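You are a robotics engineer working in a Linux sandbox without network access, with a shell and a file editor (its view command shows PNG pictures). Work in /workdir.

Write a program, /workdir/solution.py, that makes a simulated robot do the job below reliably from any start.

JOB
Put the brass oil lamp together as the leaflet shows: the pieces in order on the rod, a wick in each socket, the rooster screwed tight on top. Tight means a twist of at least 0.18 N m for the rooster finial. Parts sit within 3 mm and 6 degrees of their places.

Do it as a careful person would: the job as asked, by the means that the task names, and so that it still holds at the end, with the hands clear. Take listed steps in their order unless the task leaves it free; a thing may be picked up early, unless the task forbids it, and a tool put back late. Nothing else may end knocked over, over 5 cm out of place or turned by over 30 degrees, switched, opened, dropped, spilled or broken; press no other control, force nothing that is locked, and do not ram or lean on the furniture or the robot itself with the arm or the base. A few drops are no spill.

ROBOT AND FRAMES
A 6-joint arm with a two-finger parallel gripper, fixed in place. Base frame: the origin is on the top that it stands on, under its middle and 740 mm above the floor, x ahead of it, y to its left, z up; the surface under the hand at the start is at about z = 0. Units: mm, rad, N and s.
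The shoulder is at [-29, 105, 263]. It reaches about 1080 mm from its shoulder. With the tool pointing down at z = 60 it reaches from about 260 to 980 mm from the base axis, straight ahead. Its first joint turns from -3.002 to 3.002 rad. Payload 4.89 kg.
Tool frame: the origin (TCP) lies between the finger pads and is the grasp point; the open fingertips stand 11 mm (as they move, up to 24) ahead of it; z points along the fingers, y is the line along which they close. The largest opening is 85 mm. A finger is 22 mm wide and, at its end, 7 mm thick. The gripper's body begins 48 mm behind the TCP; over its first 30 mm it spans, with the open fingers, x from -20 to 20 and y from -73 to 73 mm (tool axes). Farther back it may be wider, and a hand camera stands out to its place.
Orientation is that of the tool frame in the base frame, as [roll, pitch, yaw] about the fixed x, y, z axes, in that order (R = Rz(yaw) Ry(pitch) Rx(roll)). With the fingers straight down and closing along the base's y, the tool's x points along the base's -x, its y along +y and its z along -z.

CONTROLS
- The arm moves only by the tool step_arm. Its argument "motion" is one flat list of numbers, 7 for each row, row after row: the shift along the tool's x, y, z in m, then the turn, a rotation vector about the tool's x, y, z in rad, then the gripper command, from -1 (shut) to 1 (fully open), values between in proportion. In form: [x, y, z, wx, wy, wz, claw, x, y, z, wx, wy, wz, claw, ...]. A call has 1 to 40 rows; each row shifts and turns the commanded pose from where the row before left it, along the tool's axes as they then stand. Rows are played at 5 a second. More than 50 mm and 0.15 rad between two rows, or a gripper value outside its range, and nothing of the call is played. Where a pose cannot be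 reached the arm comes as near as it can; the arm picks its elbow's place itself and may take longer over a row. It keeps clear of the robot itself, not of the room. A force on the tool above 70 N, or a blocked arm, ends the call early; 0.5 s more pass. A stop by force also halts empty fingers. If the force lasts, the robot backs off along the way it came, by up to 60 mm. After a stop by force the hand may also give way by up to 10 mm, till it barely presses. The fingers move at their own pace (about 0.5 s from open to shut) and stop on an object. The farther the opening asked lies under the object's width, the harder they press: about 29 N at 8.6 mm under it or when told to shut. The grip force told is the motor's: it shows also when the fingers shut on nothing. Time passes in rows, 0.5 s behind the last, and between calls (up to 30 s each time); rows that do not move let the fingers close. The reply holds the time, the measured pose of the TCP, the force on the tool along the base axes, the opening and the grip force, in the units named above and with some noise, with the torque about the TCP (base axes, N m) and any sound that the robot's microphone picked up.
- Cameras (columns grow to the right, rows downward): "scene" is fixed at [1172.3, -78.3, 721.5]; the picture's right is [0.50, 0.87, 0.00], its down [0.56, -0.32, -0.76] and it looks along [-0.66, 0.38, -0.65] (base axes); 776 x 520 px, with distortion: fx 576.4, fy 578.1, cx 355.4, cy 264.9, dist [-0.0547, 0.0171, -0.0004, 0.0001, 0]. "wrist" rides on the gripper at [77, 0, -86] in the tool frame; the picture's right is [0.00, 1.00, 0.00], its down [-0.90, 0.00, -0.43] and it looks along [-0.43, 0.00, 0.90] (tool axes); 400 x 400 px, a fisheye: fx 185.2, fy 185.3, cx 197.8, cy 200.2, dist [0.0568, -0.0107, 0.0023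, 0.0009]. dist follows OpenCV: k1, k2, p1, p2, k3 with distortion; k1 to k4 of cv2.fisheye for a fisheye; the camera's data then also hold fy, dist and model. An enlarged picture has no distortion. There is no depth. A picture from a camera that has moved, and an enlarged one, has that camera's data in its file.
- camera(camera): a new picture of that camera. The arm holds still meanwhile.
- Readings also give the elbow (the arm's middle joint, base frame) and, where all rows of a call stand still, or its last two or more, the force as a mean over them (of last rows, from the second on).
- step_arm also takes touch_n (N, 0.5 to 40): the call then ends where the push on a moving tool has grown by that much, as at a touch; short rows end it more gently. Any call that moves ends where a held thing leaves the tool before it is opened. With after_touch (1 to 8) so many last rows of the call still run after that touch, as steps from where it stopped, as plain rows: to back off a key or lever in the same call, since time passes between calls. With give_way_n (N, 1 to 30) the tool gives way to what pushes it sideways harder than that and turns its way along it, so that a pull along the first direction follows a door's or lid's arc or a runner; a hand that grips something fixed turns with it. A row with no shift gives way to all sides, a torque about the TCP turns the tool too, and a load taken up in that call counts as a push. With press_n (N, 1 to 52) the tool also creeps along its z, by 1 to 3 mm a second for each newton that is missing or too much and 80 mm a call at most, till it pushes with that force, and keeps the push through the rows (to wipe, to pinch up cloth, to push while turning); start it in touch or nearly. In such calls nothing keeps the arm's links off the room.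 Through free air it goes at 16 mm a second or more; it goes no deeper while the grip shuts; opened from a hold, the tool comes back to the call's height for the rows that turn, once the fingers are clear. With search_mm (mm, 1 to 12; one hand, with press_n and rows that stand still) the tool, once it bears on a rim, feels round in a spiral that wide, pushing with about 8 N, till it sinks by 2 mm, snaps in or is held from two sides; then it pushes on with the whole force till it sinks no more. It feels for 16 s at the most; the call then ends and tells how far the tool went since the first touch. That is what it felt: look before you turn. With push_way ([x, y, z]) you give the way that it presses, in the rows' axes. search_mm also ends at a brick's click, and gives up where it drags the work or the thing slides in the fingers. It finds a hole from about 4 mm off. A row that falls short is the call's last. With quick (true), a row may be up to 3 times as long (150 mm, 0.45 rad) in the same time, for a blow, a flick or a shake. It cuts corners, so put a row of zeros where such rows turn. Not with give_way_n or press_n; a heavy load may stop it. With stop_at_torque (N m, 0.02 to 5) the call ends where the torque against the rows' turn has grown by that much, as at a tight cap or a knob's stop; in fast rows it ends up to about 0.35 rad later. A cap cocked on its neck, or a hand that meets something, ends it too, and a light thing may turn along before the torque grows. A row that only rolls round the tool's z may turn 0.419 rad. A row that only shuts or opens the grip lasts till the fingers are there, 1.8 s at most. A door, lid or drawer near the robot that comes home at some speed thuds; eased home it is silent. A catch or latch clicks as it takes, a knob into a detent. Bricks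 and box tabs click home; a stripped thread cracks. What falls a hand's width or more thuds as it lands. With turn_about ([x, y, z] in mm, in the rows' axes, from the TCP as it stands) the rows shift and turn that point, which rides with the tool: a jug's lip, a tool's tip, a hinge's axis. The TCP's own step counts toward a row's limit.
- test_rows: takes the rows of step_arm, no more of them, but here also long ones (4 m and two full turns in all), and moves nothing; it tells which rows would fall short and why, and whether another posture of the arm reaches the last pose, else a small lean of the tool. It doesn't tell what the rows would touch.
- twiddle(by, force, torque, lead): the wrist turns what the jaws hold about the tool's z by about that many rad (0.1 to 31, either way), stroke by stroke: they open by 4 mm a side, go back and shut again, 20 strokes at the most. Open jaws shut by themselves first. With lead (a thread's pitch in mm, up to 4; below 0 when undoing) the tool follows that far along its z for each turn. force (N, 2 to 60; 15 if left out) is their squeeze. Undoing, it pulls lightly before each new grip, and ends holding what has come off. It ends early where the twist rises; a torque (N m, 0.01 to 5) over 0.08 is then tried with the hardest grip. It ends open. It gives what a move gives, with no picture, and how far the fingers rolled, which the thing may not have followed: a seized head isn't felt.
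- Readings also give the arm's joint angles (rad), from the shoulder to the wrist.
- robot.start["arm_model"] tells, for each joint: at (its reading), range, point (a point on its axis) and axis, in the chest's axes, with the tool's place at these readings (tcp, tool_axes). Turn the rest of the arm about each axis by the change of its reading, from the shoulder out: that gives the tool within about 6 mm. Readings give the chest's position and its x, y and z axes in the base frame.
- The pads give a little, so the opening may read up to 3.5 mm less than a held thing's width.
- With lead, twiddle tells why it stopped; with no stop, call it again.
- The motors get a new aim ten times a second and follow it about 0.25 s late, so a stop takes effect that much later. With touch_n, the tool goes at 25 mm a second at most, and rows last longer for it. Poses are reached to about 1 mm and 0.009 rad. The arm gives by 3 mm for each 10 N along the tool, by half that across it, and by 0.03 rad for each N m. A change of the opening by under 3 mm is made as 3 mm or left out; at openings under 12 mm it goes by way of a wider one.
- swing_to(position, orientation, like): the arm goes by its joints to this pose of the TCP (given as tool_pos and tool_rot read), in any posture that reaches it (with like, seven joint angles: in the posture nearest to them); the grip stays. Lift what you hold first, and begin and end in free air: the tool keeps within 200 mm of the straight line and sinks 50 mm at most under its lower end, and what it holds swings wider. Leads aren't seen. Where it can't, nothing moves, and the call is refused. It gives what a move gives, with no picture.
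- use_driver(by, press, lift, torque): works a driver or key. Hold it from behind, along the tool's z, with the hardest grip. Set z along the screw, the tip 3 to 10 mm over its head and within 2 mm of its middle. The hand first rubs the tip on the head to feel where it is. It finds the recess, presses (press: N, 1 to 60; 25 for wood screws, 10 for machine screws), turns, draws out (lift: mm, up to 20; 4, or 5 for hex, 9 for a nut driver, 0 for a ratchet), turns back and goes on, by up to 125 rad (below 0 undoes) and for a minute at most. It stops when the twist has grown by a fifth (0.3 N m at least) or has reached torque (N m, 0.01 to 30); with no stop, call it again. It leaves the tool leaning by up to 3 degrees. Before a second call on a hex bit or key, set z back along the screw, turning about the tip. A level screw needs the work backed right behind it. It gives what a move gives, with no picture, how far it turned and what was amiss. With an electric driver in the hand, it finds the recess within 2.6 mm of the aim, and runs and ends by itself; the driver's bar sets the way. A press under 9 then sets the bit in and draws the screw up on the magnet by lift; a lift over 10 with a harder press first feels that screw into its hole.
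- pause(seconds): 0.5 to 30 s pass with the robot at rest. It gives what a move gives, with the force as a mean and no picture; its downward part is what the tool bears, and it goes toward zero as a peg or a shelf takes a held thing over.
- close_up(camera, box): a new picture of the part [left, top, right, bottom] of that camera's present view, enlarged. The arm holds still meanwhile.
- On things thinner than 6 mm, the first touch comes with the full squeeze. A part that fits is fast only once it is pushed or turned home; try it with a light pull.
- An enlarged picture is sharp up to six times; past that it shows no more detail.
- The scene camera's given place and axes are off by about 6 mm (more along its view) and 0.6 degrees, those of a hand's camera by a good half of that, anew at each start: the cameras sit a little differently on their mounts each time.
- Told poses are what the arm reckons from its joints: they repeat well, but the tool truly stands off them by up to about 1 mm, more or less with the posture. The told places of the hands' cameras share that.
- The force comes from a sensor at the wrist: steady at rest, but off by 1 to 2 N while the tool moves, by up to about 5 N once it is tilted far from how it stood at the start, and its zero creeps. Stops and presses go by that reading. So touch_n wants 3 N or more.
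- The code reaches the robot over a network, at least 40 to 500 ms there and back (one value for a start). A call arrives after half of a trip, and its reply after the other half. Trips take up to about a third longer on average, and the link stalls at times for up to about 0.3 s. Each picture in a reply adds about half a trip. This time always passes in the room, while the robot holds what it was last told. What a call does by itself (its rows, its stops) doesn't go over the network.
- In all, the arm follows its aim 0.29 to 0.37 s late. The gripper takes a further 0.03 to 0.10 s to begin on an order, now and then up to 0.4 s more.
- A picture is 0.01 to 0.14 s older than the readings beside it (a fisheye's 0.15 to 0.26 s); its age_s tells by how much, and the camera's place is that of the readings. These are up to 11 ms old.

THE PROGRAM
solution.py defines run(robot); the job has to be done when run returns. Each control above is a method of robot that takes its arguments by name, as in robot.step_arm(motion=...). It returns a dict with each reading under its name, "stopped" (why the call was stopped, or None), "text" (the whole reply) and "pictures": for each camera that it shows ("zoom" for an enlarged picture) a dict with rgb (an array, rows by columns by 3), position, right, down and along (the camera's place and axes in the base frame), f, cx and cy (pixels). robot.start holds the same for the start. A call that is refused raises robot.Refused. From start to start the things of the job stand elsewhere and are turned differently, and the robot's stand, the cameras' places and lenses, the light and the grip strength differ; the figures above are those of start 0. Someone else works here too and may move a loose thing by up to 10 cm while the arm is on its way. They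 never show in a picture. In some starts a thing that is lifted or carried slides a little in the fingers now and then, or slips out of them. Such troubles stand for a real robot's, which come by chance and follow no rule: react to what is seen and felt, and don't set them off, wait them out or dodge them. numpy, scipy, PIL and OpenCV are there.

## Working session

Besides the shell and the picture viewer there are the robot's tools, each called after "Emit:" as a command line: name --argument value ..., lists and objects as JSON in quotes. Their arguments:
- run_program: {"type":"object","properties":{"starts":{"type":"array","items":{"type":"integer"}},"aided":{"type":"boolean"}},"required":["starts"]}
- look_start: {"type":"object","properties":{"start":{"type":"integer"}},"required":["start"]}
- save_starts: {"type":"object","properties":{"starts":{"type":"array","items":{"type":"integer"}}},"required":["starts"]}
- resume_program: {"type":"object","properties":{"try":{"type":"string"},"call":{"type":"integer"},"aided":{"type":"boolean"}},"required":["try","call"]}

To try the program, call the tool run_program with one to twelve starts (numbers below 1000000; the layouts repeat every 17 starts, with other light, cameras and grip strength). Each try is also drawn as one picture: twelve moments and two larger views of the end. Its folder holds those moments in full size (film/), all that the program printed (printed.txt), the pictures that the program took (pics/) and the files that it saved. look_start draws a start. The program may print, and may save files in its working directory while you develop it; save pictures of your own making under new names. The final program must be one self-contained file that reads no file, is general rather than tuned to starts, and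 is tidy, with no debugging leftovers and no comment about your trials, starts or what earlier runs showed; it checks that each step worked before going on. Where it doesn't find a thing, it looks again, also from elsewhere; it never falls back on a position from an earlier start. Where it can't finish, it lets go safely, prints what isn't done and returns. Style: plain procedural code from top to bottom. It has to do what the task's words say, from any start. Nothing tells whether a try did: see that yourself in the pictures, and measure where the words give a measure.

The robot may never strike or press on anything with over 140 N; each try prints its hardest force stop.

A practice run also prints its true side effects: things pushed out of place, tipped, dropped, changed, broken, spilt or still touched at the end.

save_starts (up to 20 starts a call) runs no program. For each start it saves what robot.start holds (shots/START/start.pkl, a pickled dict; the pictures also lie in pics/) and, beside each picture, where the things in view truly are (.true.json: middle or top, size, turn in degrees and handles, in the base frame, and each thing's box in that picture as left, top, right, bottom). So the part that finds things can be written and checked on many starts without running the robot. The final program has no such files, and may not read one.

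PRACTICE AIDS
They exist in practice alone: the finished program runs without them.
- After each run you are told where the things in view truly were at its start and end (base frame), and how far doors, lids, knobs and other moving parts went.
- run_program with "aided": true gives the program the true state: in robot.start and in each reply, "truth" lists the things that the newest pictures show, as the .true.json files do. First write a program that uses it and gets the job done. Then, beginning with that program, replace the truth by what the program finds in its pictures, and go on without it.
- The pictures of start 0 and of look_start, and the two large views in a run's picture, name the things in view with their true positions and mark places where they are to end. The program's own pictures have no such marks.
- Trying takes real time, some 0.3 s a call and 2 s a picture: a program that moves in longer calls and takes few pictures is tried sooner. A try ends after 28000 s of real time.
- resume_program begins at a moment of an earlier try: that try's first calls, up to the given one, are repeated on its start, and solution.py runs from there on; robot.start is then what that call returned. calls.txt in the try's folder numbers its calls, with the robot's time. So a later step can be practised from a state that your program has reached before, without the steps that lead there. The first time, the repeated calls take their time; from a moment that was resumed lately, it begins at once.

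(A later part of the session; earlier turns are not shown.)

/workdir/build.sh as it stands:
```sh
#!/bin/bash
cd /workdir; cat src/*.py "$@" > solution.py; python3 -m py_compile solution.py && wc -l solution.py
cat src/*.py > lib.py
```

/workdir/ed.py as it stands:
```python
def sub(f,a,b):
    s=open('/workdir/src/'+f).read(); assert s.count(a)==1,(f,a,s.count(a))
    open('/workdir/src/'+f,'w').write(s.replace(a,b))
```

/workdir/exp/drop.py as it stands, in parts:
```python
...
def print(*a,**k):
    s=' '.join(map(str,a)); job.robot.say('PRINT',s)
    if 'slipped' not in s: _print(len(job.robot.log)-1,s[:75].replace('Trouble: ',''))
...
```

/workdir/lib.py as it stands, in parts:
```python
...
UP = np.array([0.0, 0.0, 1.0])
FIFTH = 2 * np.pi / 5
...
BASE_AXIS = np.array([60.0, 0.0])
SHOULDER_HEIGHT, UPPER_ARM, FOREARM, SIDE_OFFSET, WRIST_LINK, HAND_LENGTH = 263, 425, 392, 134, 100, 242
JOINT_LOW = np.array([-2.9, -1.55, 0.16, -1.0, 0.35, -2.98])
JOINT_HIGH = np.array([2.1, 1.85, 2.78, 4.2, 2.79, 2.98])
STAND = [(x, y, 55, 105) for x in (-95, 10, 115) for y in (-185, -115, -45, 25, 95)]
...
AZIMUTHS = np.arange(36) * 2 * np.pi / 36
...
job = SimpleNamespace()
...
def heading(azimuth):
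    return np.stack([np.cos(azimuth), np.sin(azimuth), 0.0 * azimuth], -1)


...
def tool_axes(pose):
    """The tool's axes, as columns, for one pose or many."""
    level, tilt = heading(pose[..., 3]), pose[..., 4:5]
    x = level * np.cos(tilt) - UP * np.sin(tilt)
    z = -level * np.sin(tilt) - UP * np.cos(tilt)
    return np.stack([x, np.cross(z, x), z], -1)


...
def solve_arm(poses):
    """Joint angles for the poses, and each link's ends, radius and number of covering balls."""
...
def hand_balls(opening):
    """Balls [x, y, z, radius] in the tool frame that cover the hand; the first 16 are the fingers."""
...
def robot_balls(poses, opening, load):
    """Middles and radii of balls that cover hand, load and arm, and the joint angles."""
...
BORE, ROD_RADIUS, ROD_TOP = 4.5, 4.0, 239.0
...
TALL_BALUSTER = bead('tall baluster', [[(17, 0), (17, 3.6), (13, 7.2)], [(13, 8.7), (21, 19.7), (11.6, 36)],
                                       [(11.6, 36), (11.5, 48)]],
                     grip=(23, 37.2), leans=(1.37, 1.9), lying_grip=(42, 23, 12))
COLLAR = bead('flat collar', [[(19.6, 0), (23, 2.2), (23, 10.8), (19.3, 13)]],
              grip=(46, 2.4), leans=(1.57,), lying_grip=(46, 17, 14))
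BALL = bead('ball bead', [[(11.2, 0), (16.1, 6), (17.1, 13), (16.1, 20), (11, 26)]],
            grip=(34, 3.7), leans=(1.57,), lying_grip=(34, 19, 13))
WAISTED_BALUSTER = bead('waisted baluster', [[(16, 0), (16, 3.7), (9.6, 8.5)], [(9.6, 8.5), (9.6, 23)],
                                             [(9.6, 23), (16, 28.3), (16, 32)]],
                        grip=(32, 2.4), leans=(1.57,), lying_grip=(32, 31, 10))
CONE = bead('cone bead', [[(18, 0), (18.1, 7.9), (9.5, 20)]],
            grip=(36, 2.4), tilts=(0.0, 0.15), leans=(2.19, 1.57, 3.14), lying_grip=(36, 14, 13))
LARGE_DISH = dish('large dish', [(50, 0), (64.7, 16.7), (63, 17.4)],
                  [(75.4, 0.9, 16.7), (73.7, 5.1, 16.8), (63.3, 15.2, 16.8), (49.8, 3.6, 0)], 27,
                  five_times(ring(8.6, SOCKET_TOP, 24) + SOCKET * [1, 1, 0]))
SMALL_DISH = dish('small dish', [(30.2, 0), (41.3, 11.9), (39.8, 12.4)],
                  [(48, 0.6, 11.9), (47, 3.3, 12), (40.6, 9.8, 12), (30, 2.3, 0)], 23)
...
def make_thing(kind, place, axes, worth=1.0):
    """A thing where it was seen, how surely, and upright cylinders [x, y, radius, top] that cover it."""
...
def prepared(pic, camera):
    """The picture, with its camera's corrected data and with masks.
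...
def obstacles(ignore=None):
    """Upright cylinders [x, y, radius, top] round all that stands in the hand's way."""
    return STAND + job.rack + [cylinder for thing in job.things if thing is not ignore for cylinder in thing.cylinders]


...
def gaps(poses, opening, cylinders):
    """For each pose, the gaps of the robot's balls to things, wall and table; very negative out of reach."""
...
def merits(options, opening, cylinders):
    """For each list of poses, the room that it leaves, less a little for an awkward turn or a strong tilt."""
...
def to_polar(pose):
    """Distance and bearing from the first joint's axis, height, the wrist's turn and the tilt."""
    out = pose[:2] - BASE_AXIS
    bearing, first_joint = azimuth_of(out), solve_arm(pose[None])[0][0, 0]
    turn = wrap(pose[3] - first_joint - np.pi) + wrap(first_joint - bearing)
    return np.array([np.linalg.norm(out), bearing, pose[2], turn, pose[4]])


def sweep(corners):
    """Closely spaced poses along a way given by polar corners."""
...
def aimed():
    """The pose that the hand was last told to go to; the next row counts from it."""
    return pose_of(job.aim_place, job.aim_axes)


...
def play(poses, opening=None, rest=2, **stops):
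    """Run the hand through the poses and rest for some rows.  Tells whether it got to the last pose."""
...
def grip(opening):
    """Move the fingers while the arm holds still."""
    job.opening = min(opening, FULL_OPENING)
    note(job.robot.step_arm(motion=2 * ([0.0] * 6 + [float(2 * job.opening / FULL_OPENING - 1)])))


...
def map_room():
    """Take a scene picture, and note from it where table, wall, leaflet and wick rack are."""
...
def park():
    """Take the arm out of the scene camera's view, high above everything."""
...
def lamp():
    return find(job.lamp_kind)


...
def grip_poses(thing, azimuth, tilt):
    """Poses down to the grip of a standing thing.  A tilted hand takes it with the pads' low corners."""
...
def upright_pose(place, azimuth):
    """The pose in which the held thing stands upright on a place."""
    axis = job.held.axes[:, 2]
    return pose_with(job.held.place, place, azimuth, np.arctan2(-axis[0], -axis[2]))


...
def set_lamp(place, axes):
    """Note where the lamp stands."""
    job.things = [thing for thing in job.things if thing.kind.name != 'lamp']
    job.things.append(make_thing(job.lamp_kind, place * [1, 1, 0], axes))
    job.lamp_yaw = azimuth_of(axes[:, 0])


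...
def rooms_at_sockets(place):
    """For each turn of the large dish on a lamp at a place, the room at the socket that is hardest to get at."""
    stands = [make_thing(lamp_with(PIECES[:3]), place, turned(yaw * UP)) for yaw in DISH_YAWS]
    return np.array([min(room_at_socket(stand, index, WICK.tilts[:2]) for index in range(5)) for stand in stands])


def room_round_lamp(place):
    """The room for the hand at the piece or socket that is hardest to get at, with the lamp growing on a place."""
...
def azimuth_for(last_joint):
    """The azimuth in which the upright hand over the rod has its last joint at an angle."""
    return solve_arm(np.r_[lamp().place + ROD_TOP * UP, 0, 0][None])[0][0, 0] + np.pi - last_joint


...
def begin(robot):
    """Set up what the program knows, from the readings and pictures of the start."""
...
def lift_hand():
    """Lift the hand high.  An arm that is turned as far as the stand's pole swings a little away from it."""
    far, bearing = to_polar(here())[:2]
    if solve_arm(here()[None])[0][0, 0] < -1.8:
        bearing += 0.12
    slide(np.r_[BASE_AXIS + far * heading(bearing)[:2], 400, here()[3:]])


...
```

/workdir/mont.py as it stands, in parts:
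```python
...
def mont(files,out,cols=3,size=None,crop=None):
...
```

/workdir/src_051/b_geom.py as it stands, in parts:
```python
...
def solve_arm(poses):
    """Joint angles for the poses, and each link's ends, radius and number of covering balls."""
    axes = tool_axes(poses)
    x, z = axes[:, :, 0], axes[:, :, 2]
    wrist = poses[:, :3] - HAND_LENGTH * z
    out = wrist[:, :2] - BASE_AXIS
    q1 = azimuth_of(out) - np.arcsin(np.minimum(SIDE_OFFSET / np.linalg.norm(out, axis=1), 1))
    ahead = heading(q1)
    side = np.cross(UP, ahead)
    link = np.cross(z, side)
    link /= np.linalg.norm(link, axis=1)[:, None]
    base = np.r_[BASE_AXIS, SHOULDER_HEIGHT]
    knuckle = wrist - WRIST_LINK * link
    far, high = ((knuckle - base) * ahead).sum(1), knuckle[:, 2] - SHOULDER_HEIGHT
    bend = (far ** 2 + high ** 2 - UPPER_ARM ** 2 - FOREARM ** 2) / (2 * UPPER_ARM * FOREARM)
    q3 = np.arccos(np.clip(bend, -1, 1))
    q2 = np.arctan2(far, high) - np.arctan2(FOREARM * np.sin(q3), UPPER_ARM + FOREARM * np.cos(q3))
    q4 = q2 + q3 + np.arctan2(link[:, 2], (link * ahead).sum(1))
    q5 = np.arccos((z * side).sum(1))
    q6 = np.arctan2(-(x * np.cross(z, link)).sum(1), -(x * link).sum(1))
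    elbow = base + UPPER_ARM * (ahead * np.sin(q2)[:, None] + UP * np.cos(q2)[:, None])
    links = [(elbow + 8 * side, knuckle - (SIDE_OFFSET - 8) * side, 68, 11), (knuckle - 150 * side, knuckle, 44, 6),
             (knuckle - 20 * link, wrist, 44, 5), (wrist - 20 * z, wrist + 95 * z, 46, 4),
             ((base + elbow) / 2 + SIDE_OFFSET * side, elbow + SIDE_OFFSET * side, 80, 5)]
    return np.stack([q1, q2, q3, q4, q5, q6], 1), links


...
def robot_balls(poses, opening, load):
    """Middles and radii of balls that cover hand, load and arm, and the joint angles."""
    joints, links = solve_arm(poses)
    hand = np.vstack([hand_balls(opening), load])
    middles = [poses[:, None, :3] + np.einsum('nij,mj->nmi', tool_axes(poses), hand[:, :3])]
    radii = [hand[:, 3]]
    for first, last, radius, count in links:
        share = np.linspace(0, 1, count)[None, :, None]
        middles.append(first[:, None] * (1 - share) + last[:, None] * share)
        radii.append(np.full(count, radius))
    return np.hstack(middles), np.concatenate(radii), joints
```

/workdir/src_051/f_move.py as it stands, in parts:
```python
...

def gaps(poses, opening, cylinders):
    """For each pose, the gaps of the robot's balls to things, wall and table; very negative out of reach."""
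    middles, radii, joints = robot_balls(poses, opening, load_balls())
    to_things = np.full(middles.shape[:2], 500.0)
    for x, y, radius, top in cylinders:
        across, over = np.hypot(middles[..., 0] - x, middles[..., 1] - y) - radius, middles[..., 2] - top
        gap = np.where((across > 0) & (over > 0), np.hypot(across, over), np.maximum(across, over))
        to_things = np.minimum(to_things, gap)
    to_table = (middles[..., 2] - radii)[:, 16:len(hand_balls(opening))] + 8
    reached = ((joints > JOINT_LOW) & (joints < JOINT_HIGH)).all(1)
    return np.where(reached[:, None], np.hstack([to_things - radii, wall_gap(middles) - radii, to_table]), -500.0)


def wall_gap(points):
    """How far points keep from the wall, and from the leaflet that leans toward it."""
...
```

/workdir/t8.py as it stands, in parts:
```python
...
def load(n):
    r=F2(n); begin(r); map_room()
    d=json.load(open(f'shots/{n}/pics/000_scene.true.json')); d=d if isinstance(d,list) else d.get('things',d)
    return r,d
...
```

```bash
cd /workdir && cat > t32.py <<'EOF'
import pickle,re,collections,numpy as np
from lib import *
from scipy.optimize import least_squares
np.set_printoptions(precision=2,suppress=True,linewidth=200)
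job.held=None; job.wall_gap=np.full((280,280),500.); job.wall_normal,job.wall_front,job.leaflet_front=np.zeros(3),-1400,1400
D=pickle.load(open('runs/055_start3/probe.pkl','rb')); why=collections.Counter(); B=[]; FREE=[]
for op,poses,text in D:
    m=re.search(r'\(row (\d+): ([^;]*); short by ([\d.]+)',text)
    if not m: why[text[:20]]+=1; FREE.append((op,poses[7:])); continue
    k=int(m[1])-1; why[m[2]+(' lead' if k<8 else '')]+=1
    if k>=8: FREE.append((op,poses[7:k]))
    if 'body' in m[2] and k>=8: B.append((op,poses[k]))
print(why)
if __name__=='__main__':
    g=np.array([gaps(p[None],op,STAND).min() for op,p in B])
    print('blocked poses',len(B),'that my model accepts',(g>-4).sum(), 'gap>12',(g>12).sum())
    for (op,p),x in sorted(zip(B,g),key=lambda t:-t[1])[:25]: print(op,to_polar(p)[[0,2,3,4]],'q',solve_arm(p[None])[0][0],round(x))
EOF
python3 t32.py
```

```text
Counter({"the arm would meet the robot's body": 309, 'every row is in reac': 172, 'joint 6 at its end (1 is at the shoulder)': 36, "the arm can't take that pose from this posture": 3})
blocked poses 309 that my model accepts 125 gap>12 106
85 [296.   315.24   0.29   0.75] q [-1.19 -1.29  2.52  1.03  0.84 -1.86] 79
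28 [272.   277.79   0.55   0.66] q [-1.14 -1.15  2.56  1.11  0.98 -2.08] 77
85 [288.   298.47   0.32   0.66] q [-1.06 -1.24  2.56  1.23  0.92 -1.71] 74
85 [280.   287.87  -2.49  -0.75] q [-1.13 -1.02  2.54  1.08  0.94  0.91] 72
28 [216.   317.2    0.94   0.35] q [-0.92 -1.02  2.39  1.17  1.28 -2.19] 72
85 [232.   300.2    0.8    0.35] q [-0.84 -1.02  2.45  1.3   1.25 -1.97] 72
85 [272.   283.08   0.69   0.66] q [-1.06 -1.01  2.53  1.18  0.99 -2.15] 72
28 [224.   291.23   0.91   0.35] q [-0.87 -1.01  2.46  1.27  1.27 -2.11] 72
28 [208.   323.78  -2.03  -0.4 ] q [-0.97 -0.97  2.35  1.08  1.3   0.72] 70
85 [264.   298.38   0.55   0.66] q [-1.23 -1.17  2.49  0.96  1.   -2.18] 70
28 [272.   261.87   0.75   0.66] q [-1.03 -0.96  2.58  1.26  1.   -2.18] 70
28 [256.   324.76   0.62   0.75] q [-1.41 -1.12  2.41  0.72  1.05 -2.49] 70
28 [184.   265.58  -1.03  -0.75] q [-0.64 -0.4   2.35  1.2   1.51  0.06] 70
28 [248.   312.87  -2.3   -0.75] q [-1.24 -0.95  2.43  0.89  1.08  0.61] 70
28 [248.   233.06   0.72   0.35] q [-0.75 -0.97  2.63  1.59  1.23 -1.79] 70
85 [272.   287.95  -2.38  -0.75] q [-1.12 -0.95  2.52  1.08  0.98  0.81] 70
28 [200.   224.9   -1.43  -0.75] q [-0.83 -0.44  2.48  1.32  1.37  0.22] 70
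28 [200.   327.72   1.28   0.35] q [-0.89 -0.94  2.33  1.12  1.36 -2.5 ] 70
28 [208.   251.54  -1.41  -0.75] q [-0.8  -0.45  2.42  1.24  1.36  0.23] 69
85 [248.   270.56   0.83   0.35] q [-0.74 -0.93  2.52  1.49  1.24 -1.89] 69
85 [288.   299.84   0.22   0.66] q [-1.07 -1.32  2.57  1.23  0.91 -1.6 ] 69
85 [232.   232.89   1.56   0.66] q [-0.78 -0.5   2.48  1.38  1.27 -2.74] 69
28 [208.   311.21   1.38   0.35] q [-0.8  -0.88  2.37  1.21  1.36 -2.51] 68
85 [240.   277.34   1.43   0.75] q [-0.86 -0.54  2.4   1.19  1.21 -2.72] 68
28 [192.   331.37   1.76   0.75] q [-0.83 -0.55  2.25  0.96  1.4  -2.96] 68
```

```bash
cd /workdir && cat > t33.py <<'EOF'
from t32 import *
def prep(L):
    out=[]
    for op in (85,28):
        P=np.array([p for o,p in L if o==op]); m,r,q=robot_balls(P,op,np.empty((0,4)))
        n=len(hand_balls(op)); keep=np.r_[0:n,n+11:n+26]
        ahead=heading(q[:,0]); side=np.cross(UP,ahead); d=m[:,keep]-np.r_[BASE_AXIS,SHOULDER_HEIGHT]
        up=ahead*np.sin(q[:,1:2])+UP*np.cos(q[:,1:2]); nor=np.cross(up,side)
        out.append((np.stack([(d*v[:,None]).sum(2) for v in (up,side,nor)],-1),r[keep],np.array([gaps(p[None],op,STAND).min() for p in P]),P))
    return out
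X=prep(B); F=prep([(o,p) for o,ps in FREE for p in ps])
def selfgap(x,par,arg=False):
    s0,s1,R1,S,R2=par; c,r=x[0],x[1]
    a=np.sqrt(c[...,0]**2+c[...,2]**2+(c[...,1]-np.clip(c[...,1],s0,s1))**2)-R1-r
    b=np.sqrt((c[...,0]-np.clip(c[...,0],0,425))**2+c[...,2]**2+(c[...,1]-S)**2)-R2-r
    if arg: return a.min(1),b.min(1),a.argmin(1),b.argmin(1)
    return np.minimum(a,b).min(1)
def res(par): return np.concatenate([selfgap(x,par)[x[2]>12] for x in X])
r=least_squares(res,[60,150,70,134,60],loss='soft_l1',f_scale=3); print(r.x,np.percentile(res(r.x),[0,5,25,50,75,95,100]))
for par in (r.x,[0,134,80,134,80],[134,134,0,134,90],[134,134,0,140,85],[134,134,0,150,80]):
    e=res(par); f=np.concatenate([selfgap(x,par)[x[2]>0] for x in F]); print(np.array(par),'blocked gap pct',np.percentile(e,[0,5,50,95,100]),'free rejected',(f<0).sum(),(f<20).sum(),len(f))
for x in X:
    a,b,ia,ib=selfgap(x,r.x,True); k=x[2]>12; print(collections.Counter(('S',i) if u<v else ('U',j) for u,v,i,j in zip(a[k],b[k],ia[k].tolist(),ib[k].tolist())))
EOF
python3 t33.py
```

```text
Counter({"the arm would meet the robot's body": 309, 'every row is in reac': 172, 'joint 6 at its end (1 is at the shoulder)': 36, "the arm can't take that pose from this posture": 3})
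[ 60.   188.5   44.28 130.23  79.63] [-12.86  -7.67  -2.68  -0.04   2.88   5.92  10.14]
[ 60.   188.5   44.28 130.23  79.63] blocked gap pct [-12.86  -7.67  -0.04   5.92  10.14] free rejected 12 561 12467
[  0 134  80 134  80] blocked gap pct [-13.44 -10.01  -1.67   4.23   7.51] free rejected 17 597 12467
[134 134   0 134  90] blocked gap pct [-23.44 -19.17 -10.92  -5.55  -2.49] free rejected 176 1093 12467
[134 134   0 140  85] blocked gap pct [-19.66 -16.67  -7.64  -0.99   3.43] free rejected 85 840 12467
[134 134   0 150  80] blocked gap pct [-20.18 -16.26  -4.91   6.54  11.57] free rejected 33 595 12467
Counter({('U', 17): 11, ('U', 31): 9, ('U', 4): 7, ('U', 8): 7, ('U', 16): 3, ('U', 23): 2, ('U', 12): 2, ('S', 16): 2, ('U', 29): 2, ('S', 17): 1, ('S', 19): 1, ('U', 22): 1, ('U', 19): 1, ('U', 20): 1, ('U', 39): 1})
Counter({('U', 31): 12, ('U', 23): 9, ('U', 16): 5, ('U', 17): 5, ('U', 22): 5, ('U', 8): 4, ('U', 19): 3, ('U', 39): 2, ('U', 4): 2, ('U', 0): 2, ('S', 21): 1, ('U', 29): 1, ('S', 23): 1, ('U', 12): 1, ('U', 18): 1, ('S', 19): 1})
```

```bash
cd /workdir && cat > e1.py <<'EOF'
from ed import sub
sub('b_geom.py', '''    links = [(elbow + 8 * side, knuckle - (SIDE_OFFSET - 8) * side, 68, 11), (knuckle - 150 * side, knuckle, 44, 6),
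             (knuckle - 20 * link, wrist, 44, 5), (wrist - 20 * z, wrist + 95 * z, 46, 4),
''', '''    links = [(wrist - 20 * z, wrist + 95 * z, 46, 4), (knuckle - 20 * link, wrist, 44, 5),
             (knuckle - 150 * side, knuckle, 44, 6), (elbow + 8 * side, knuckle - (SIDE_OFFSET - 8) * side, 68, 11),
''')
sub('b_geom.py', '''    """Middles and radii of balls that cover hand, load and arm, and the joint angles."""
''', '''    """Middles and radii of balls that cover hand, load, wrist and (the last 16) the arm, and the joint angles."""
''')
sub('f_move.py', '''def gaps(poses, opening, cylinders):
    """For each pose, the gaps of the robot's balls to things, wall and table; very negative out of reach."""
''', '''def gaps(poses, opening, cylinders):
    """For each pose, the gaps of the robot's balls to things, wall, table and itself; very negative out of reach."""
''')
sub('f_move.py', '''    reached = ((joints > JOINT_LOW) & (joints < JOINT_HIGH)).all(1)
    return np.where(reached[:, None], np.hstack([to_things - radii, wall_gap(middles) - radii, to_table]), -500.0)
''', '''    to_arm = upper_arm_gap(middles[:, :-16], joints) - radii[:-16]
    reached = ((joints > JOINT_LOW) & (joints < JOINT_HIGH)).all(1, keepdims=True)
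    return np.where(reached, np.hstack([to_things - radii, wall_gap(middles) - radii, to_table, to_arm]), -500.0)


def upper_arm_gap(points, joints):
    """How far each row of points keeps from the shoulder and the upper arm, for a row of joint angles each."""
    ahead, pitch = heading(joints[:, :1]), joints[:, 1:2, None]
    along = ahead * np.sin(pitch) + UP * np.cos(pitch)
    out = points - np.r_[BASE_AXIS, SHOULDER_HEIGHT] - SIDE_OFFSET * np.cross(UP, ahead)
    return np.linalg.norm(out - along * np.clip((out * along).sum(2, keepdims=True), 0, UPPER_ARM), axis=2) - 92
''')
EOF
python3 e1.py && ./build.sh && python3 t32.py | head -8; cat t7.py | head -60; cat t20.py | head -40
```

```text
1905 solution.py
Counter({"the arm would meet the robot's body": 309, 'every row is in reac': 172, 'joint 6 at its end (1 is at the shoulder)': 36, "the arm can't take that pose from this posture": 3})
blocked poses 309 that my model accepts 0 gap>12 0
28 [256.   202.47   0.42   0.35] q [-0.71 -1.02  2.75  1.78  1.22 -1.42] -4
85 [192.   233.72  -1.17  -0.75] q [-0.7  -0.38  2.42  1.3   1.45  0.13] -5
28 [192.   125.56   1.58   0.75] q [-0.96 -0.24  2.71  1.74  1.37 -2.92] -6
85 [192.   253.41  -1.15  -0.75] q [-0.69 -0.4   2.38  1.24  1.46  0.12] -6
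85 [216.   202.52  -1.47  -0.75] q [-0.81 -0.37  2.52  1.43  1.32  0.27] -6
28 [240.   178.04   1.31   0.66] q [-0.89 -0.5   2.65  1.59  1.2  -2.61] -7
from t3 import *
import lib as S
np.set_printoptions(precision=0,suppress=True,linewidth=220)
class F2(Fake):
    log=[0]
    def say(s,*a): pass
    def step_arm(s,motion,**k):
        r=Fake.step_arm(s,motion,**k); r['contact_force']=[0,0,0]; return r
def why(options,opening,cyl):
    o=np.array(options); m=merits(o,opening,cyl); k=m.argmax()
    if m[k]>20: return f'({o[k,0,4]})'
    ps=o[k]; b=ps[-1].copy(); b[:3]-=BACK_OFF*tool_axes(b)[:,2]; ps=ps
    g=gaps(ps,opening,cyl); i,j=np.unravel_index(g.argmin(),g.shape); M,R,J=robot_balls(ps,opening,load_balls()); nb=M.shape[1]
    if g.min()==-500: return f'<reach {np.round(J[i],1)}>'
    part=j//nb; j%=nb; nh=len(hand_balls(opening))
    return f'<{["thing","wall","table"][part]} pose{i} ball{j if j<nh else "A%d"%(j-nh-len(load_balls()))} at {M[i,j]} tilt {ps[0,4]:.2f}>'
for n in map(int,sys.argv[1:]):
    r=F2(n); begin(r); map_room(); park(); out=[]
    d=json.load(open(f'shots/{n}/pics/000_scene.true.json')); d=d if isinstance(d,list) else d.get('things',d)
    N={'oil lamp foot':FOOT,'tall baluster':TALL_BALUSTER,'flat lamp collar':COLLAR,'large oil dish':LARGE_DISH,'ball bead':BALL,'waisted baluster':WAISTED_BALUSTER,'small oil dish':SMALL_DISH,'cone bead':CONE,'lamp wick':WICK}
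    for t in d:
        c=np.array(t['centre']); yaw=np.radians(t['yaw'])
        if t['name'] in N: job.things.append(make_thing(N[t['name']],c*[1,1,0],turned((yaw-np.radians(18))*UP)))
        if 'rooster' in t['name']: rc,ryaw=c,yaw; job.things.append(make_thing(ROOSTER,c-32*heading(yaw-np.pi/2)+5*UP,turned((yaw-np.pi)*UP)@ROOSTER.rests[1]))
        if 'rack' in t['name'] and not job.rack: job.rack=[(*(c+s*heading(yaw))[:2],24,14) for s in np.linspace(-55,55,8)]
    miss=[k.name for k in [FOOT,*KINDS] if len(known(k))<(5 if k is WICK else 1)]
    t0=time.time(); S.inspect=lambda *a:None; p0=lamp().place; rm=room_round_lamp(p0); make_room(); out.append(f'room {rm:.0f} shift {lamp().place-p0} {time.time()-t0:.1f}s')
    def grip_merit(k,tilts):
        if not known(k): return None,'--'
        t=find(k); m=merits(grip_options(t,tilts),grip_width(t)+16,obstacles(t)).max()
        txt=f'{m:.0f}'+''
        if m<15: txt+=f'/{merits(fetch_options(t),grip_width(t)+16,obstacles(t)).max():.0f}'+why(fetch_options(t),grip_width(t)+16,obstacles(t))
        try:
            poses,op=plan_grip(t,tilts); w=find_way(here(),poses[0],op)
            if w is None: txt+='!way'
            else:
                pose=poses[-1]; ax=tool_axes(pose); job.place,job.axes=poses[-2][:3],ax
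                job.held=make_thing(k,ax.T@(t.place-pose[:3]),ax.T@t.axes); job.width=grip_width(t); job.taken_tilt=pose[4]
        except Trouble: txt+='!!'
        forget(t); return t,txt
    def go(pose):
        w=find_way(here(),pose,job.width); job.place,job.axes=pose[:3],tool_axes(pose); return '' if w is not None else '!way2'
    for p in PIECES:
        if p is LARGE_DISH:
            rs=rooms_at_sockets(lamp().place); job.dish_yaws=DISH_YAWS[rs>rs.max()-4]; out.append(f'yaws {rs}'); set_lamp(lamp().place,turned(job.dish_yaws[0]*UP))
        t,txt=grip_merit(p,p.tilts)
        if job.held and job.taken_tilt not in p.tilts:
            try: txt+=go(plan_put_down(job.taken_tilt)[1][1])
            except Trouble: txt+='!put'
        elif job.held:
            try: txt+=go(on_rod(ROD_TOP+HOVER+30,azimuth_at_rod(p)))
            except Trouble: txt+='!rod'
        job.held=None; out.append(p.name.split()[0]+' '+txt)
        L=lamp(); job.lamp_kind=lamp_with(PIECES[:PIECES.index(p)+1]); set_lamp(L.place,L.axes)
        if p is LARGE_DISH:
            for i in range(5):
                ms=[merits(socket_options(lamp(),i,[tilt]),28,round_socket(lamp(),i)).max() for tilt in WICK.tilts]
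                t,txt=grip_merit(WICK,[tl for tl,m in zip(WICK.tilts,ms) if m>0] or [0.35])
                try:
                    if job.held: txt+=go(choose(socket_options(lamp(),i,[here()[4]]),28,round_socket(lamp(),i),'x')[0])
from rp import *
import lib
def state(run,ck,calls):
    L=Log(run,f'runs/{run}/ck_{ck:04d}.pkl')
    K={k.name:k for k in KINDS}; job.loose_kinds=[K[k.name] for k in job.loose_kinds]; n=len(KINDS)-len(job.loose_kinds); K['lamp']=job.lamp_kind=lamp_with(PIECES[:n]) if n else FOOT
    job.things=[make_thing(K[t.kind.name],t.place,t.axes,t.worth) for t in job.things]; job.held=None
    job.may_lie={k.name for k in KINDS}
    for i in calls:
        if L.L[i][0]=='close_up': take_stock(L.pic(i))
    return L
if __name__=='__main__':
    L=state('039_start3017',33,[58,66])
    for t in job.things: print(t.kind.name,t.middle.round(),t.axes[:,2].round(2))
    t=[t for t in listed(TALL_BALUSTER) if not stands(t)][0]
    print(job.wall_normal,job.wall_front,job.leaflet_front,wall_gap(t.middle))
    job.things=[u for u in job.things if u.kind is not TALL_BALUSTER or u is t]
    for o in grip_options(t,())+fetch_options(t)[::5]:
        g=gaps(o[-1:],58,obstacles(t))[0]; print(o[-1],g.min().round(),g.argmin(),len(g),solve_arm(o[-1:])[0][0])
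```

```bash
cd /workdir
sed -n 60,80p t7.py; ls shots | sort -n | head -20 | tr '\n' ' '; (timeout 500 python3 t7.py 0 1 2 3 4 5 6 7 8 > /tmp/a.txt 2>&1 &) ; timeout 500 python3 t7.py 9 10 11 12 13 14 15 16 > /tmp/b.txt 2>&1; sleep 20; cat /tmp/a.txt /tmp/b.txt | sed 's/<[^>]*>//g; s/yaws \[[^]]*\]//' | cut -c1-260
```

```text
                    if job.held: txt+=go(choose(socket_options(lamp(),i,[here()[4]]),28,round_socket(lamp(),i),'x')[0])
                except Trouble: txt+='!sock'
                job.held=None; out.append(f'w {txt}>{max(ms):.0f}')
    t,txt=grip_merit(ROOSTER,[0.0])
    if job.held:
        try: plan_put_down(LOW_TILT if job.taken_tilt==LEAN else job.taken_tilt)
        except Trouble: txt+='!put'
    job.held=None; out.append('rooster '+txt)
    if t: job.things.append(make_thing(ROOSTER,rc+32*heading(ryaw-np.pi/2)+5*UP,turned((ryaw)*UP)@ROOSTER.rests[1])); out.append(grip_merit(ROOSTER,[0.0])[1]); job.held=None
    spin=np.array([np.r_[lamp().place+283*UP,azimuth_for(q),0] for q in np.linspace(-2.9,2.8,30)])
    out.append(f'spin {gaps(spin,72,obstacles(lamp())).min():.0f}')
    print(n,miss,'|'.join(out),flush=True)
0 1 2 3 4 5 6 7 8 9 10 11 12 13 14 15 16 1000 1001 1002 0 [] room 6 shift [0. 0. 0.] 1.1s|tall 35|flat 28||large 33|w 29>26|w 33>26|w 34>27|w 34>28|w 35>27|ball 32|waisted 32|small 34|cone 24|rooster 31|-29/32(0.0)|spin 74
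1 [] room 6 shift [0. 0. 0.] 1.2s|tall 34|flat 33||large 33|w 23>26|w 32>27|w 31>28|w 34>27|w 32>26|ball 33|waisted 33|small 33|cone 27|rooster 32|-32/33(0.0)|spin 73
2 [] room 6 shift [0. 0. 0.] 1.2s|tall 33|flat 30||large 33|w 32>26|w 28>26|w 32>27|w 35>28|w 34>27|ball 32|waisted 31|small 34|cone 34|rooster 29|-18/32(0.0)|spin 75
3 [] room 6 shift [0. 0. 0.] 2.8s|tall 33|flat 32||large 33|w 21>24|w 31>26|w 32>25|w 35>24|w 35>26|ball 26|waisted 32|small 33|cone -14/28(-0.36)|rooster -13/31(0.0)|32|spin 73
4 [] room 6 shift [0. 0. 0.] 2.9s|tall 36|flat 34||large 32|w 12/20!sock>26|w 31>25|w 32>28|w 34>27|w 34>26|ball 33|waisted 31|small 34|cone 14/16|rooster -15/32(0.0)|-500/31(0.0)|spin 73
5 [] room 6 shift [0. 0. 0.] 1.2s|tall 34|flat 33||large 33|w 33>26|w 32>28|w 34>26|w 32>25|w 35>24|ball 27|waisted 31|small 34|cone 29|rooster 30|-33/25(-0.48)|spin 60
6 [] room 6 shift [0. 0. 0.] 1.4s|tall 34|flat 32||large 33|w 31>27|w 29>24|w 30>26|w 34>28|w 35>28|ball 33|waisted 33|small 32|cone 34|rooster 33|-500/33(0.0)|spin 74
7 [] room 6 shift [0. 0. 0.] 1.5s|tall 33|flat 33||large 33|w 32>25|w 34>26|w 35>27|w 33>28|w 32>27|ball 32|waisted 33|small 34|cone 21|rooster -91/10|-31/18|spin 73
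8 [] room 6 shift [0. 0. 0.] 1.6s|tall 32|flat 33||large 31|w 29>22|w 23>28|w 34>26|w 32>26|w 32>25|ball 32|waisted 33|small 34|cone 34|rooster -500/30(-0.12)|-70/32(0.0)|spin 69
9 [] room 6 shift [0. 0. 0.] 1.1s|tall 35|flat 33||large 33|w 32>26|w 21>26|w 32>27|w 34>28|w 32>27|ball 32|waisted 34|small 34|cone 34|rooster 31|33|spin 73
10 [] room -17 shift [-40.   0.   0.] 14.7s|tall 34|flat 29||large 34|w 32>23|w 30>27|w 35>28|w 24>27|w 30>26|ball 34|waisted 31|small -0/7|cone 29|rooster -500/29(-0.24)|-50/31(-0.08)|spin 67
11 [] room -4 shift [ 28. -28.   0.] 6.5s|tall 34|flat 34||large 33|w 32>24|w 35>26|w 35>23|w 30>16|w 31>27|ball 33|waisted 33|small 34|cone 34|rooster -500/13|-69/27(0.16)|spin 61
12 [] room 6 shift [0. 0. 0.] 1.3s|tall 35|flat 31||large 33|w 27>26|w 32>27|w 32>28|w 34>27|w 35>26|ball 32|waisted 30|small 33|cone 34|rooster 31|32|spin 74
13 [] room 6 shift [0. 0. 0.] 1.3s|tall 33|flat 33||large 33|w 32>26|w 33>24|w 35>26|w 33>28|w 35>28|ball 33|waisted 34|small 34|cone 28|rooster 31|32|spin 75
14 [] room 6 shift [0. 0. 0.] 2.9s|tall 33|flat 33||large 33|w 31>26|w 33>28|w 32>27|w 29>27|w 33>24|ball 32|waisted 33|small 24|cone -500/25(-0.52)|rooster -27/26(-0.4)|28|spin 70
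15 [] room 6 shift [0. 0. 0.] 1.7s|tall 33|flat 32||large 33|w 28>26|w 15/11>28|w 29>27|w 29>27|w 33>24|ball 27|waisted 31|small 34|cone 33|rooster -21/28(0.16)|32|spin 75
16 [] room 6 shift [0. 0. 0.] 1.4s|tall 36|flat 34||large 33|w 33>26|w 27>24|w 34>26|w 35>28|w 35>28|ball 33|waisted 33|small 33|cone 32|rooster -500/34(0.0)|-21/32(0.0)|spin 72
```

```bash
cd /workdir && python3 - <<'EOF'
s=open('t7.py').read()
head=s[:s.index("    miss=[k.name")]
open('t34.py','w').write(head+'''    rng=np.random.default_rng(n); foot=lamp(); res=[]
    for a in np.arange(8)*np.pi/4+rng.uniform(0,0.78):
        place=foot.place+rng.uniform(60,100)*heading(a)
        if wall_gap(place)<60 or any(np.hypot(place[0]-x,place[1]-y)<r+68 for x,y,r,_ in obstacles(foot)): continue
        set_lamp(place,foot.axes); room=room_round_lamp(place); sock=rooms_at_sockets(place).max(); rod=[]
        for p in (TALL_BALUSTER,COLLAR,BALL,WAISTED_BALUSTER,SMALL_DISH,CONE,LARGE_DISH):
            t=make_thing(p,np.array([500.,0,0]),np.eye(3)); pose=grip_poses(t,np.pi,p.tilts[0])[-1]; ax=tool_axes(pose)
            job.held=make_thing(p,ax.T@(t.place-pose[:3]),ax.T@t.axes); job.width=p.grip[0]
            az=AZIMUTHS if p.period!=FIFTH else None
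            o=[[upright_pose(place+h*UP,az) for h in np.linspace(ROD_TOP+45,p.seat,6)] for az in AZIMUTHS[:35]]
            m=merits(o,job.width+12,STAND+job.rack); rod.append(m.max() if p is not SMALL_DISH else m.reshape(5,7).max(0).min()); job.held=None
        spin=np.array([np.r_[place+283*UP,azimuth_for(q),0] for q in np.linspace(-2.9,2.8,30)])
        sp=gaps(spin,72,STAND).min()
        bad=min(room,sock-17,min(rod),sp)<0
        res.append(f'{place[:2]} room {room:.0f} sock {sock:.0f} rod {min(rod):.0f} spin {sp:.0f}' if bad else 'ok')
        set_lamp(foot.place,foot.axes)
    print(n,' | '.join(res),flush=True)
''')
EOF
(timeout 550 python3 t34.py 0 1 2 3 4 5 6 7 8 > /tmp/a.txt 2>&1 &) ; timeout 550 python3 t34.py 9 10 11 12 13 14 15 16 > /tmp/b.txt 2>&1; sleep 15; cat /tmp/a.txt /tmp/b.txt
```

```text
0 ok
1 ok
2 ok
3 ok
4 ok
5 ok
6 ok
7 [536. 343.] room -13 sock 23 rod 35 spin 73
8 ok
9 ok
10 [ 851. -159.] room -13 sock 14 rod 35 spin 67
11 ok
12 ok
13 ok
14 ok
15 ok
16 ok
```

```bash
cd /workdir && sed -i 's/for x,y,r,_ in obstacles(foot)): continue/for x,y,r,_ in STAND+job.rack): continue\n        all_things=job.things; job.things=[t for t in job.things if t.kind is not FOOT and np.linalg.norm((t.middle-place)[:2])>72+np.ptp(t.kind.points[:,0])\/2]/; s/        set_lamp(foot.place,foot.axes)/        job.things=all_things/' t34.py && (timeout 550 python3 t34.py 0 1 2 3 4 5 6 7 8 > /tmp/a.txt 2>&1 &) ; timeout 550 python3 t34.py 9 10 11 12 13 14 15 16 > /tmp/b.txt 2>&1; sleep 25; cat /tmp/a.txt /tmp/b.txt
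```

```text
0 ok | ok | ok | ok | ok | ok | ok | ok
1 ok | ok | ok | ok | ok | ok | ok
2 ok | ok | ok | ok | ok | ok | ok | ok
3 ok | ok | ok | ok | [343. 103.] room -5 sock 12 rod 34 spin 68 | [368.  48.] room -5 sock 12 rod 34 spin 69 | ok | ok
4 ok | ok | ok | ok | ok
5 ok | ok | ok | ok | ok | ok | ok | ok
6 ok | ok | ok | ok | ok | ok | ok | ok
7 [536. 343.] room -13 sock 23 rod 35 spin 73 | ok | ok | ok | ok | ok
8 ok | ok | ok
9 ok | ok | ok | ok | ok
10 [ 851. -159.] room -13 sock 14 rod 35 spin 67 | ok | ok | [ 721. -202.] room -1 sock 23 rod 35 spin 69 | [ 753. -249.] room -13 sock 23 rod 35 spin 67 | [ 798. -292.] room -9 sock 17 rod 35 spin 67 | [ 865. -274.] room -517 sock -500 rod 35 spin 70 | [ 878. -208.] room -517 sock -500 rod 35 spin 69
11 ok | ok | ok | [293. 223.] room -22 sock -5 rod 25 spin 14 | [247. 171.] room -100 sock -83 rod 21 spin 42 | [304. 132.] room -31 sock -14 rod 32 spin 67 | [351. 116.] room -5 sock 12 rod 34 spin 69 | ok
12 ok | ok | ok | ok | ok | ok
13 ok | ok | ok | ok | ok | ok | ok | ok
14 ok | ok | ok | ok | ok | ok | ok
15 ok | ok | ok | ok | ok | ok | ok
16 ok | ok | ok | ok | ok | ok
```

```bash
cd /workdir && cat > exp/probe_body.py <<'EOF'
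import pickle
def run(robot):
    begin(robot); lift_hand(); map_room(); park()
    home=aimed(); rng=np.random.default_rng(int(abs(robot.start['tool_pos'][0]))); out=[]
    for opening in (85,28):
        grip(opening); play([home])
        for n in range(300):
            turn=rng.uniform(-2.6,2.6); tilt=rng.choice([0,0.35,0.66,0.66,0.75,-0.4,-0.75,-1.0]); z=rng.uniform(20,400)
            bearing=rng.uniform(-1.2,1.9); first=to_polar(home); far=rng.uniform(280,800); mode=rng.integers(3)
            if mode==0: b=np.array([480,bearing,z,turn,tilt]); c=np.array([184,bearing,z,turn,tilt])
            elif mode==1: b=np.array([far,-1.0,z,turn,tilt]); c=np.array([far,-2.2,z,turn,tilt])
            else: b=np.array([far,1.5,z,turn,tilt]); c=np.array([far,2.8,z,turn,tilt])
            a=b.copy(); a[0]=520; a[2]=400
            lead=sweep([first,a,b]); lead=lead[np.linspace(0,len(lead)-1,8).astype(int)[1:]]
            rad=np.array([sweep([p])[0] for p in np.linspace(b,c,33)])
            poses=np.vstack([lead,rad]); place,axes,rows=job.aim_place,job.aim_axes,[]
            for pose in poses:
                t=Rotation.from_matrix(axes.T@tool_axes(pose)).as_rotvec()
                rows+=[*(axes.T@(pose[:3]-place)/1000),*t,2*opening/85-1]; place,axes=pose[:3],tool_axes(pose)
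            try: r=robot.test_rows(motion=[float(v) for v in rows]); text=r['text']
            except robot.Refused as e: text='REFUSED '+str(e)
            out.append((opening,poses,text))
    pickle.dump(out,open('probe.pkl','wb'))
EOF
./build.sh exp/probe_body.py
```

```text
1928 solution.py
```

Emit:
run_program --starts '[4015,4010]' --aided true

```text
start 4015: the program ran to its end; ended at 117 s after 607 calls; force stops 0; side effects: none; picture: runs/056_start4015/film.png
truly, at the start (base frame, mm): oil lamp foot middle [420.0, 108.0, 119.0], turned 177.0 degrees; tall baluster middle [352.0, 425.0, 24.0], turned 13.0 degrees; flat lamp collar middle [461.0, 266.0, 7.0], turned 23.0 degrees; large oil dish middle [218.0, 385.0, 14.0], turned 5.0 degrees; ball bead middle [260.0, 199.0, 13.0], turned 67.0 degrees; waisted baluster middle [584.0, 271.0, 16.0], turned -149.0 degrees; small oil dish middle [638.0, 167.0, 12.0], turned 175.0 degrees; cone bead middle [187.0, 215.0, 10.0], turned 4.0 degrees; lamp wick middle [673.0, 346.0, 18.0], turned 22.0 degrees; lamp wick middle [450.0, 445.0, 18.0], turned 0.0 degrees; lamp wick middle [838.0, 260.0, 18.0], turned -2.0 degrees; lamp wick middle [613.0, 366.0, 18.0], turned -176.0 degrees; lamp wick middle [760.0, 600.0, 18.0], turned 160.0 degrees; rooster finial middle [378.0, 281.0, 10.0], turned 71.0 degrees
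truly, at the end (base frame, mm): oil lamp foot middle [420.0, 108.0, 119.0], turned 177.0 degrees; tall baluster middle [352.0, 425.0, 24.0], turned 13.0 degrees; flat lamp collar middle [461.0, 266.0, 7.0], turned 23.0 degrees; large oil dish middle [218.0, 385.0, 14.0], turned 5.0 degrees; ball bead middle [260.0, 199.0, 13.0], turned 67.0 degrees; waisted baluster middle [584.0, 271.0, 16.0], turned -149.0 degrees; small oil dish middle [638.0, 167.0, 12.0], turned 175.0 degrees; cone bead middle [187.0, 215.0, 10.0], turned 4.0 degrees; lamp wick middle [673.0, 346.0, 18.0], turned 22.0 degrees; lamp wick middle [450.0, 445.0, 18.0], turned 0.0 degrees; lamp wick middle [838.0, 260.0, 18.0], turned -2.0 degrees; lamp wick middle [613.0, 366.0, 18.0], turned -176.0 degrees; lamp wick middle [760.0, 600.0, 18.0], turned 160.0 degrees; rooster finial middle [378.0, 281.0, 10.0], turned 71.0 degrees

start 4010: the program ran to its end; ended at 131 s after 608 calls; force stops 0; side effects: none; picture: runs/056_start4010/film.png
truly, at the start (base frame, mm): oil lamp foot middle [311.0, -459.0, 119.0], turned 91.0 degrees; tall baluster middle [97.0, -395.0, 24.0], turned -8.0 degrees; flat lamp collar middle [246.0, -609.0, 7.0], turned -168.0 degrees; large oil dish middle [337.0, -179.0, 14.0], turned 109.0 degrees; ball bead middle [178.0, -412.0, 13.0], turned -52.0 degrees; waisted baluster middle [443.0, -476.0, 16.0], turned -101.0 degrees; small oil dish middle [279.0, -800.0, 12.0], turned -136.0 degrees; cone bead middle [149.0, -630.0, 10.0], turned -19.0 degrees; lamp wick middle [477.0, -416.0, 18.0], turned 149.0 degrees; lamp wick middle [105.0, -694.0, 18.0], turned 92.0 degrees; lamp wick middle [363.0, -361.0, 18.0], turned 135.0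 degrees; lamp wick middle [595.0, -581.0, 18.0], turned 74.0 degrees; lamp wick middle [366.0, -709.0, 18.0], turned -149.0 degrees; rooster finial middle [41.0, -673.0, 10.0], turned -81.0 degrees
truly, at the end (base frame, mm): oil lamp foot middle [311.0, -459.0, 119.0], turned 91.0 degrees; tall baluster middle [97.0, -395.0, 24.0], turned -8.0 degrees; flat lamp collar middle [246.0, -609.0, 7.0], turned -168.0 degrees; large oil dish middle [337.0, -179.0, 14.0], turned 109.0 degrees; ball bead middle [178.0, -412.0, 13.0], turned -52.0 degrees; waisted baluster middle [443.0, -476.0, 16.0], turned -101.0 degrees; small oil dish middle [279.0, -800.0, 12.0], turned -136.0 degrees; cone bead middle [149.0, -630.0, 10.0], turned -19.0 degrees; lamp wick middle [477.0, -416.0, 18.0], turned 149.0 degrees; lamp wick middle [105.0, -694.0, 18.0], turned 92.0 degrees; lamp wick middle [363.0, -361.0, 18.0], turned 135.0 degrees; lamp wick middle [595.0, -581.0, 18.0], turned 74.0 degrees; lamp wick middle [366.0, -709.0, 18.0], turned -149.0 degrees; rooster finial middle [41.0, -673.0, 10.0], turned -81.0 degrees
```

```bash
cd /workdir && ./build.sh && sed -e "s#^D=pickle.load(open('runs/055_start3/probe.pkl','rb'))#D=sum((pickle.load(open(f'runs/056_start{n}/probe.pkl','rb')) for n in (4015,4010)),[])#" -e "s/if 'body' in m\[2\] and k>=8/if k>=8/" -e 's/\[:25\]/[:22]/' t32.py > t35.py && python3 t35.py
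```

```text
1905 solution.py
Counter({"the arm would meet the robot's body": 929, 'every row is in reac': 168, "the arm would meet the robot's body lead": 63, 'joint 3 at its end (1 is at the shoulder) lead': 17, 'joint 6 at its end (1 is at the shoulder)': 15, "the arm can't take that pose from this posture": 7, 'joint 1 at its end (1 is at the shoulder)': 1})
blocked poses 952 that my model accepts 8 gap>12 4
85 [202.5  395.14  -0.34   0.35] q [-0.69 -1.32  2.25  1.12  1.28 -0.98] 51
28 [276.5  385.76   0.04   0.66] q [-1.52 -1.36  2.3   0.87  0.91 -1.68] 34
85 [295.   379.96  -0.05   0.75] q [-0.64 -1.43  2.39  1.06  0.83 -1.43] 24
28 [258.   367.28  -0.32   0.66] q [-0.79 -1.47  2.48  1.48  1.08 -0.75] 20
28 [433.75  26.21   0.28   0.75] q [-0.01  1.    2.68  4.17  0.98 -0.8 ] 2
28 [258.   364.32   0.34   0.66] q [-1.35 -1.3   2.26  0.48  1.1  -2.43] 1
85 [341.25  65.18   2.26  -0.75] q [-0.94  0.86  2.74  4.15  2.11 -2.45] -1
85 [424.5  345.66   0.96   0.35] q [ 1.08 -0.29  2.12  1.86  1.22 -1.49] -4
28 [406.   376.76  -1.85  -0.4 ] q [ 0.97 -0.29  2.01  1.59  1.19  1.24] -6
28 [184.   261.85   0.14   0.  ] q [-0.27 -1.03  2.54  1.51  1.57 -0.95] -6
28 [193.25 226.24  -1.91   0.  ] q [-1.71 -0.97  2.63  1.66  1.57  1.14] -6
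28 [239.5  143.36  -1.92  -0.75] q [-0.99 -0.39  2.74  1.71  1.16  0.49] -7
28 [292.25 197.21   1.15  -0.75] q [ 1.99 -0.01  2.36  1.95  2.22 -0.97] -7
85 [221.   166.04   1.49   0.66] q [ 0.27 -0.43  2.65  1.61  1.28 -2.75] -7
85 [292.   166.2    1.88  -0.75] q [ 2.08  0.03  2.73  2.95  2.3  -1.86] -8
28 [230.25 160.38   1.35   0.66] q [ 0.24 -0.47  2.69  1.64  1.23 -2.66] -8
85 [267.25 208.01   0.1    0.35] q [ 0.12 -0.98  2.77  1.99  1.29 -0.93] -8
85 [248.75 150.69  -2.06  -0.4 ] q [ 0.34 -0.64  2.77  1.91  1.23  0.98] -8
28 [248.75 169.5    1.23   0.75] q [ 0.25 -0.43  2.67  1.61  1.14 -2.62] -8
28 [351.5  201.39  -0.93   0.75] q [2.06 0.01 2.71 3.23 2.15 0.77] -8
28 [433.59 289.04   1.79  -0.75] q [ 2.01 -0.01  2.23  2.35  2.31 -1.77] -8
28 [295.   390.36  -1.99   0.66] q [ 1.11 -0.3   2.02  1.4   2.16  2.09] -8
```

```bash
cd /workdir && python3 - <<'EOF'
from ed import sub
sub('a_head.py','JOINT_LOW = np.array([-2.9, -1.55,','JOINT_LOW = np.array([-2.9, -1.25,')
EOF
./build.sh; python3 t35.py | sed -n 2,5p; ls runs/051_start4013/pics | grep scene.png | head -5; cat > t36.py <<'EOF'
import sys,glob,json,numpy as np
from lib import *
from mont import mont
r=sys.argv[1]; ims=[]; job.scene_turn,job.table_hues=np.eye(3),{'scene':[],'wrist':[]}
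for f in sorted(glob.glob(f'runs/{r}/pics/*_scene.png'))[1:3]:
    j={k:np.array(v) if isinstance(v,list) else v for k,v in json.load(open(f[:-3]+'json')).items()}; im=cv2.imread(f); j['rgb']=im[...,::-1]
    p=prepared(j,'scene'); m=np.zeros_like(im); m[p['bare']]=(0,120,0); m[p['pale']]=(255,255,255); m[p['brass']]=(0,200,255); m[p['wood']]=(0,0,200)
    ims+=[im,m]; print(job.table_hues)
mont(ims,'/tmp/m.png',cols=2,size=(620,416))
EOF
python3 t36.py 051_start4013
```

```text
1905 solution.py
blocked poses 952 that my model accepts 3 gap>12 0
28 [433.75  26.21   0.28   0.75] q [-0.01  1.    2.68  4.17  0.98 -0.8 ] 2
85 [341.25  65.18   2.26  -0.75] q [-0.94  0.86  2.74  4.15  2.11 -2.45] -1
85 [424.5  345.66   0.96   0.35] q [ 1.08 -0.29  2.12  1.86  1.22 -1.49] -4
000_scene.png
002_scene.png
004_scene.png
022_scene.png
024_scene.png
{'scene': [], 'wrist': []}
{'scene': [], 'wrist': []}
```

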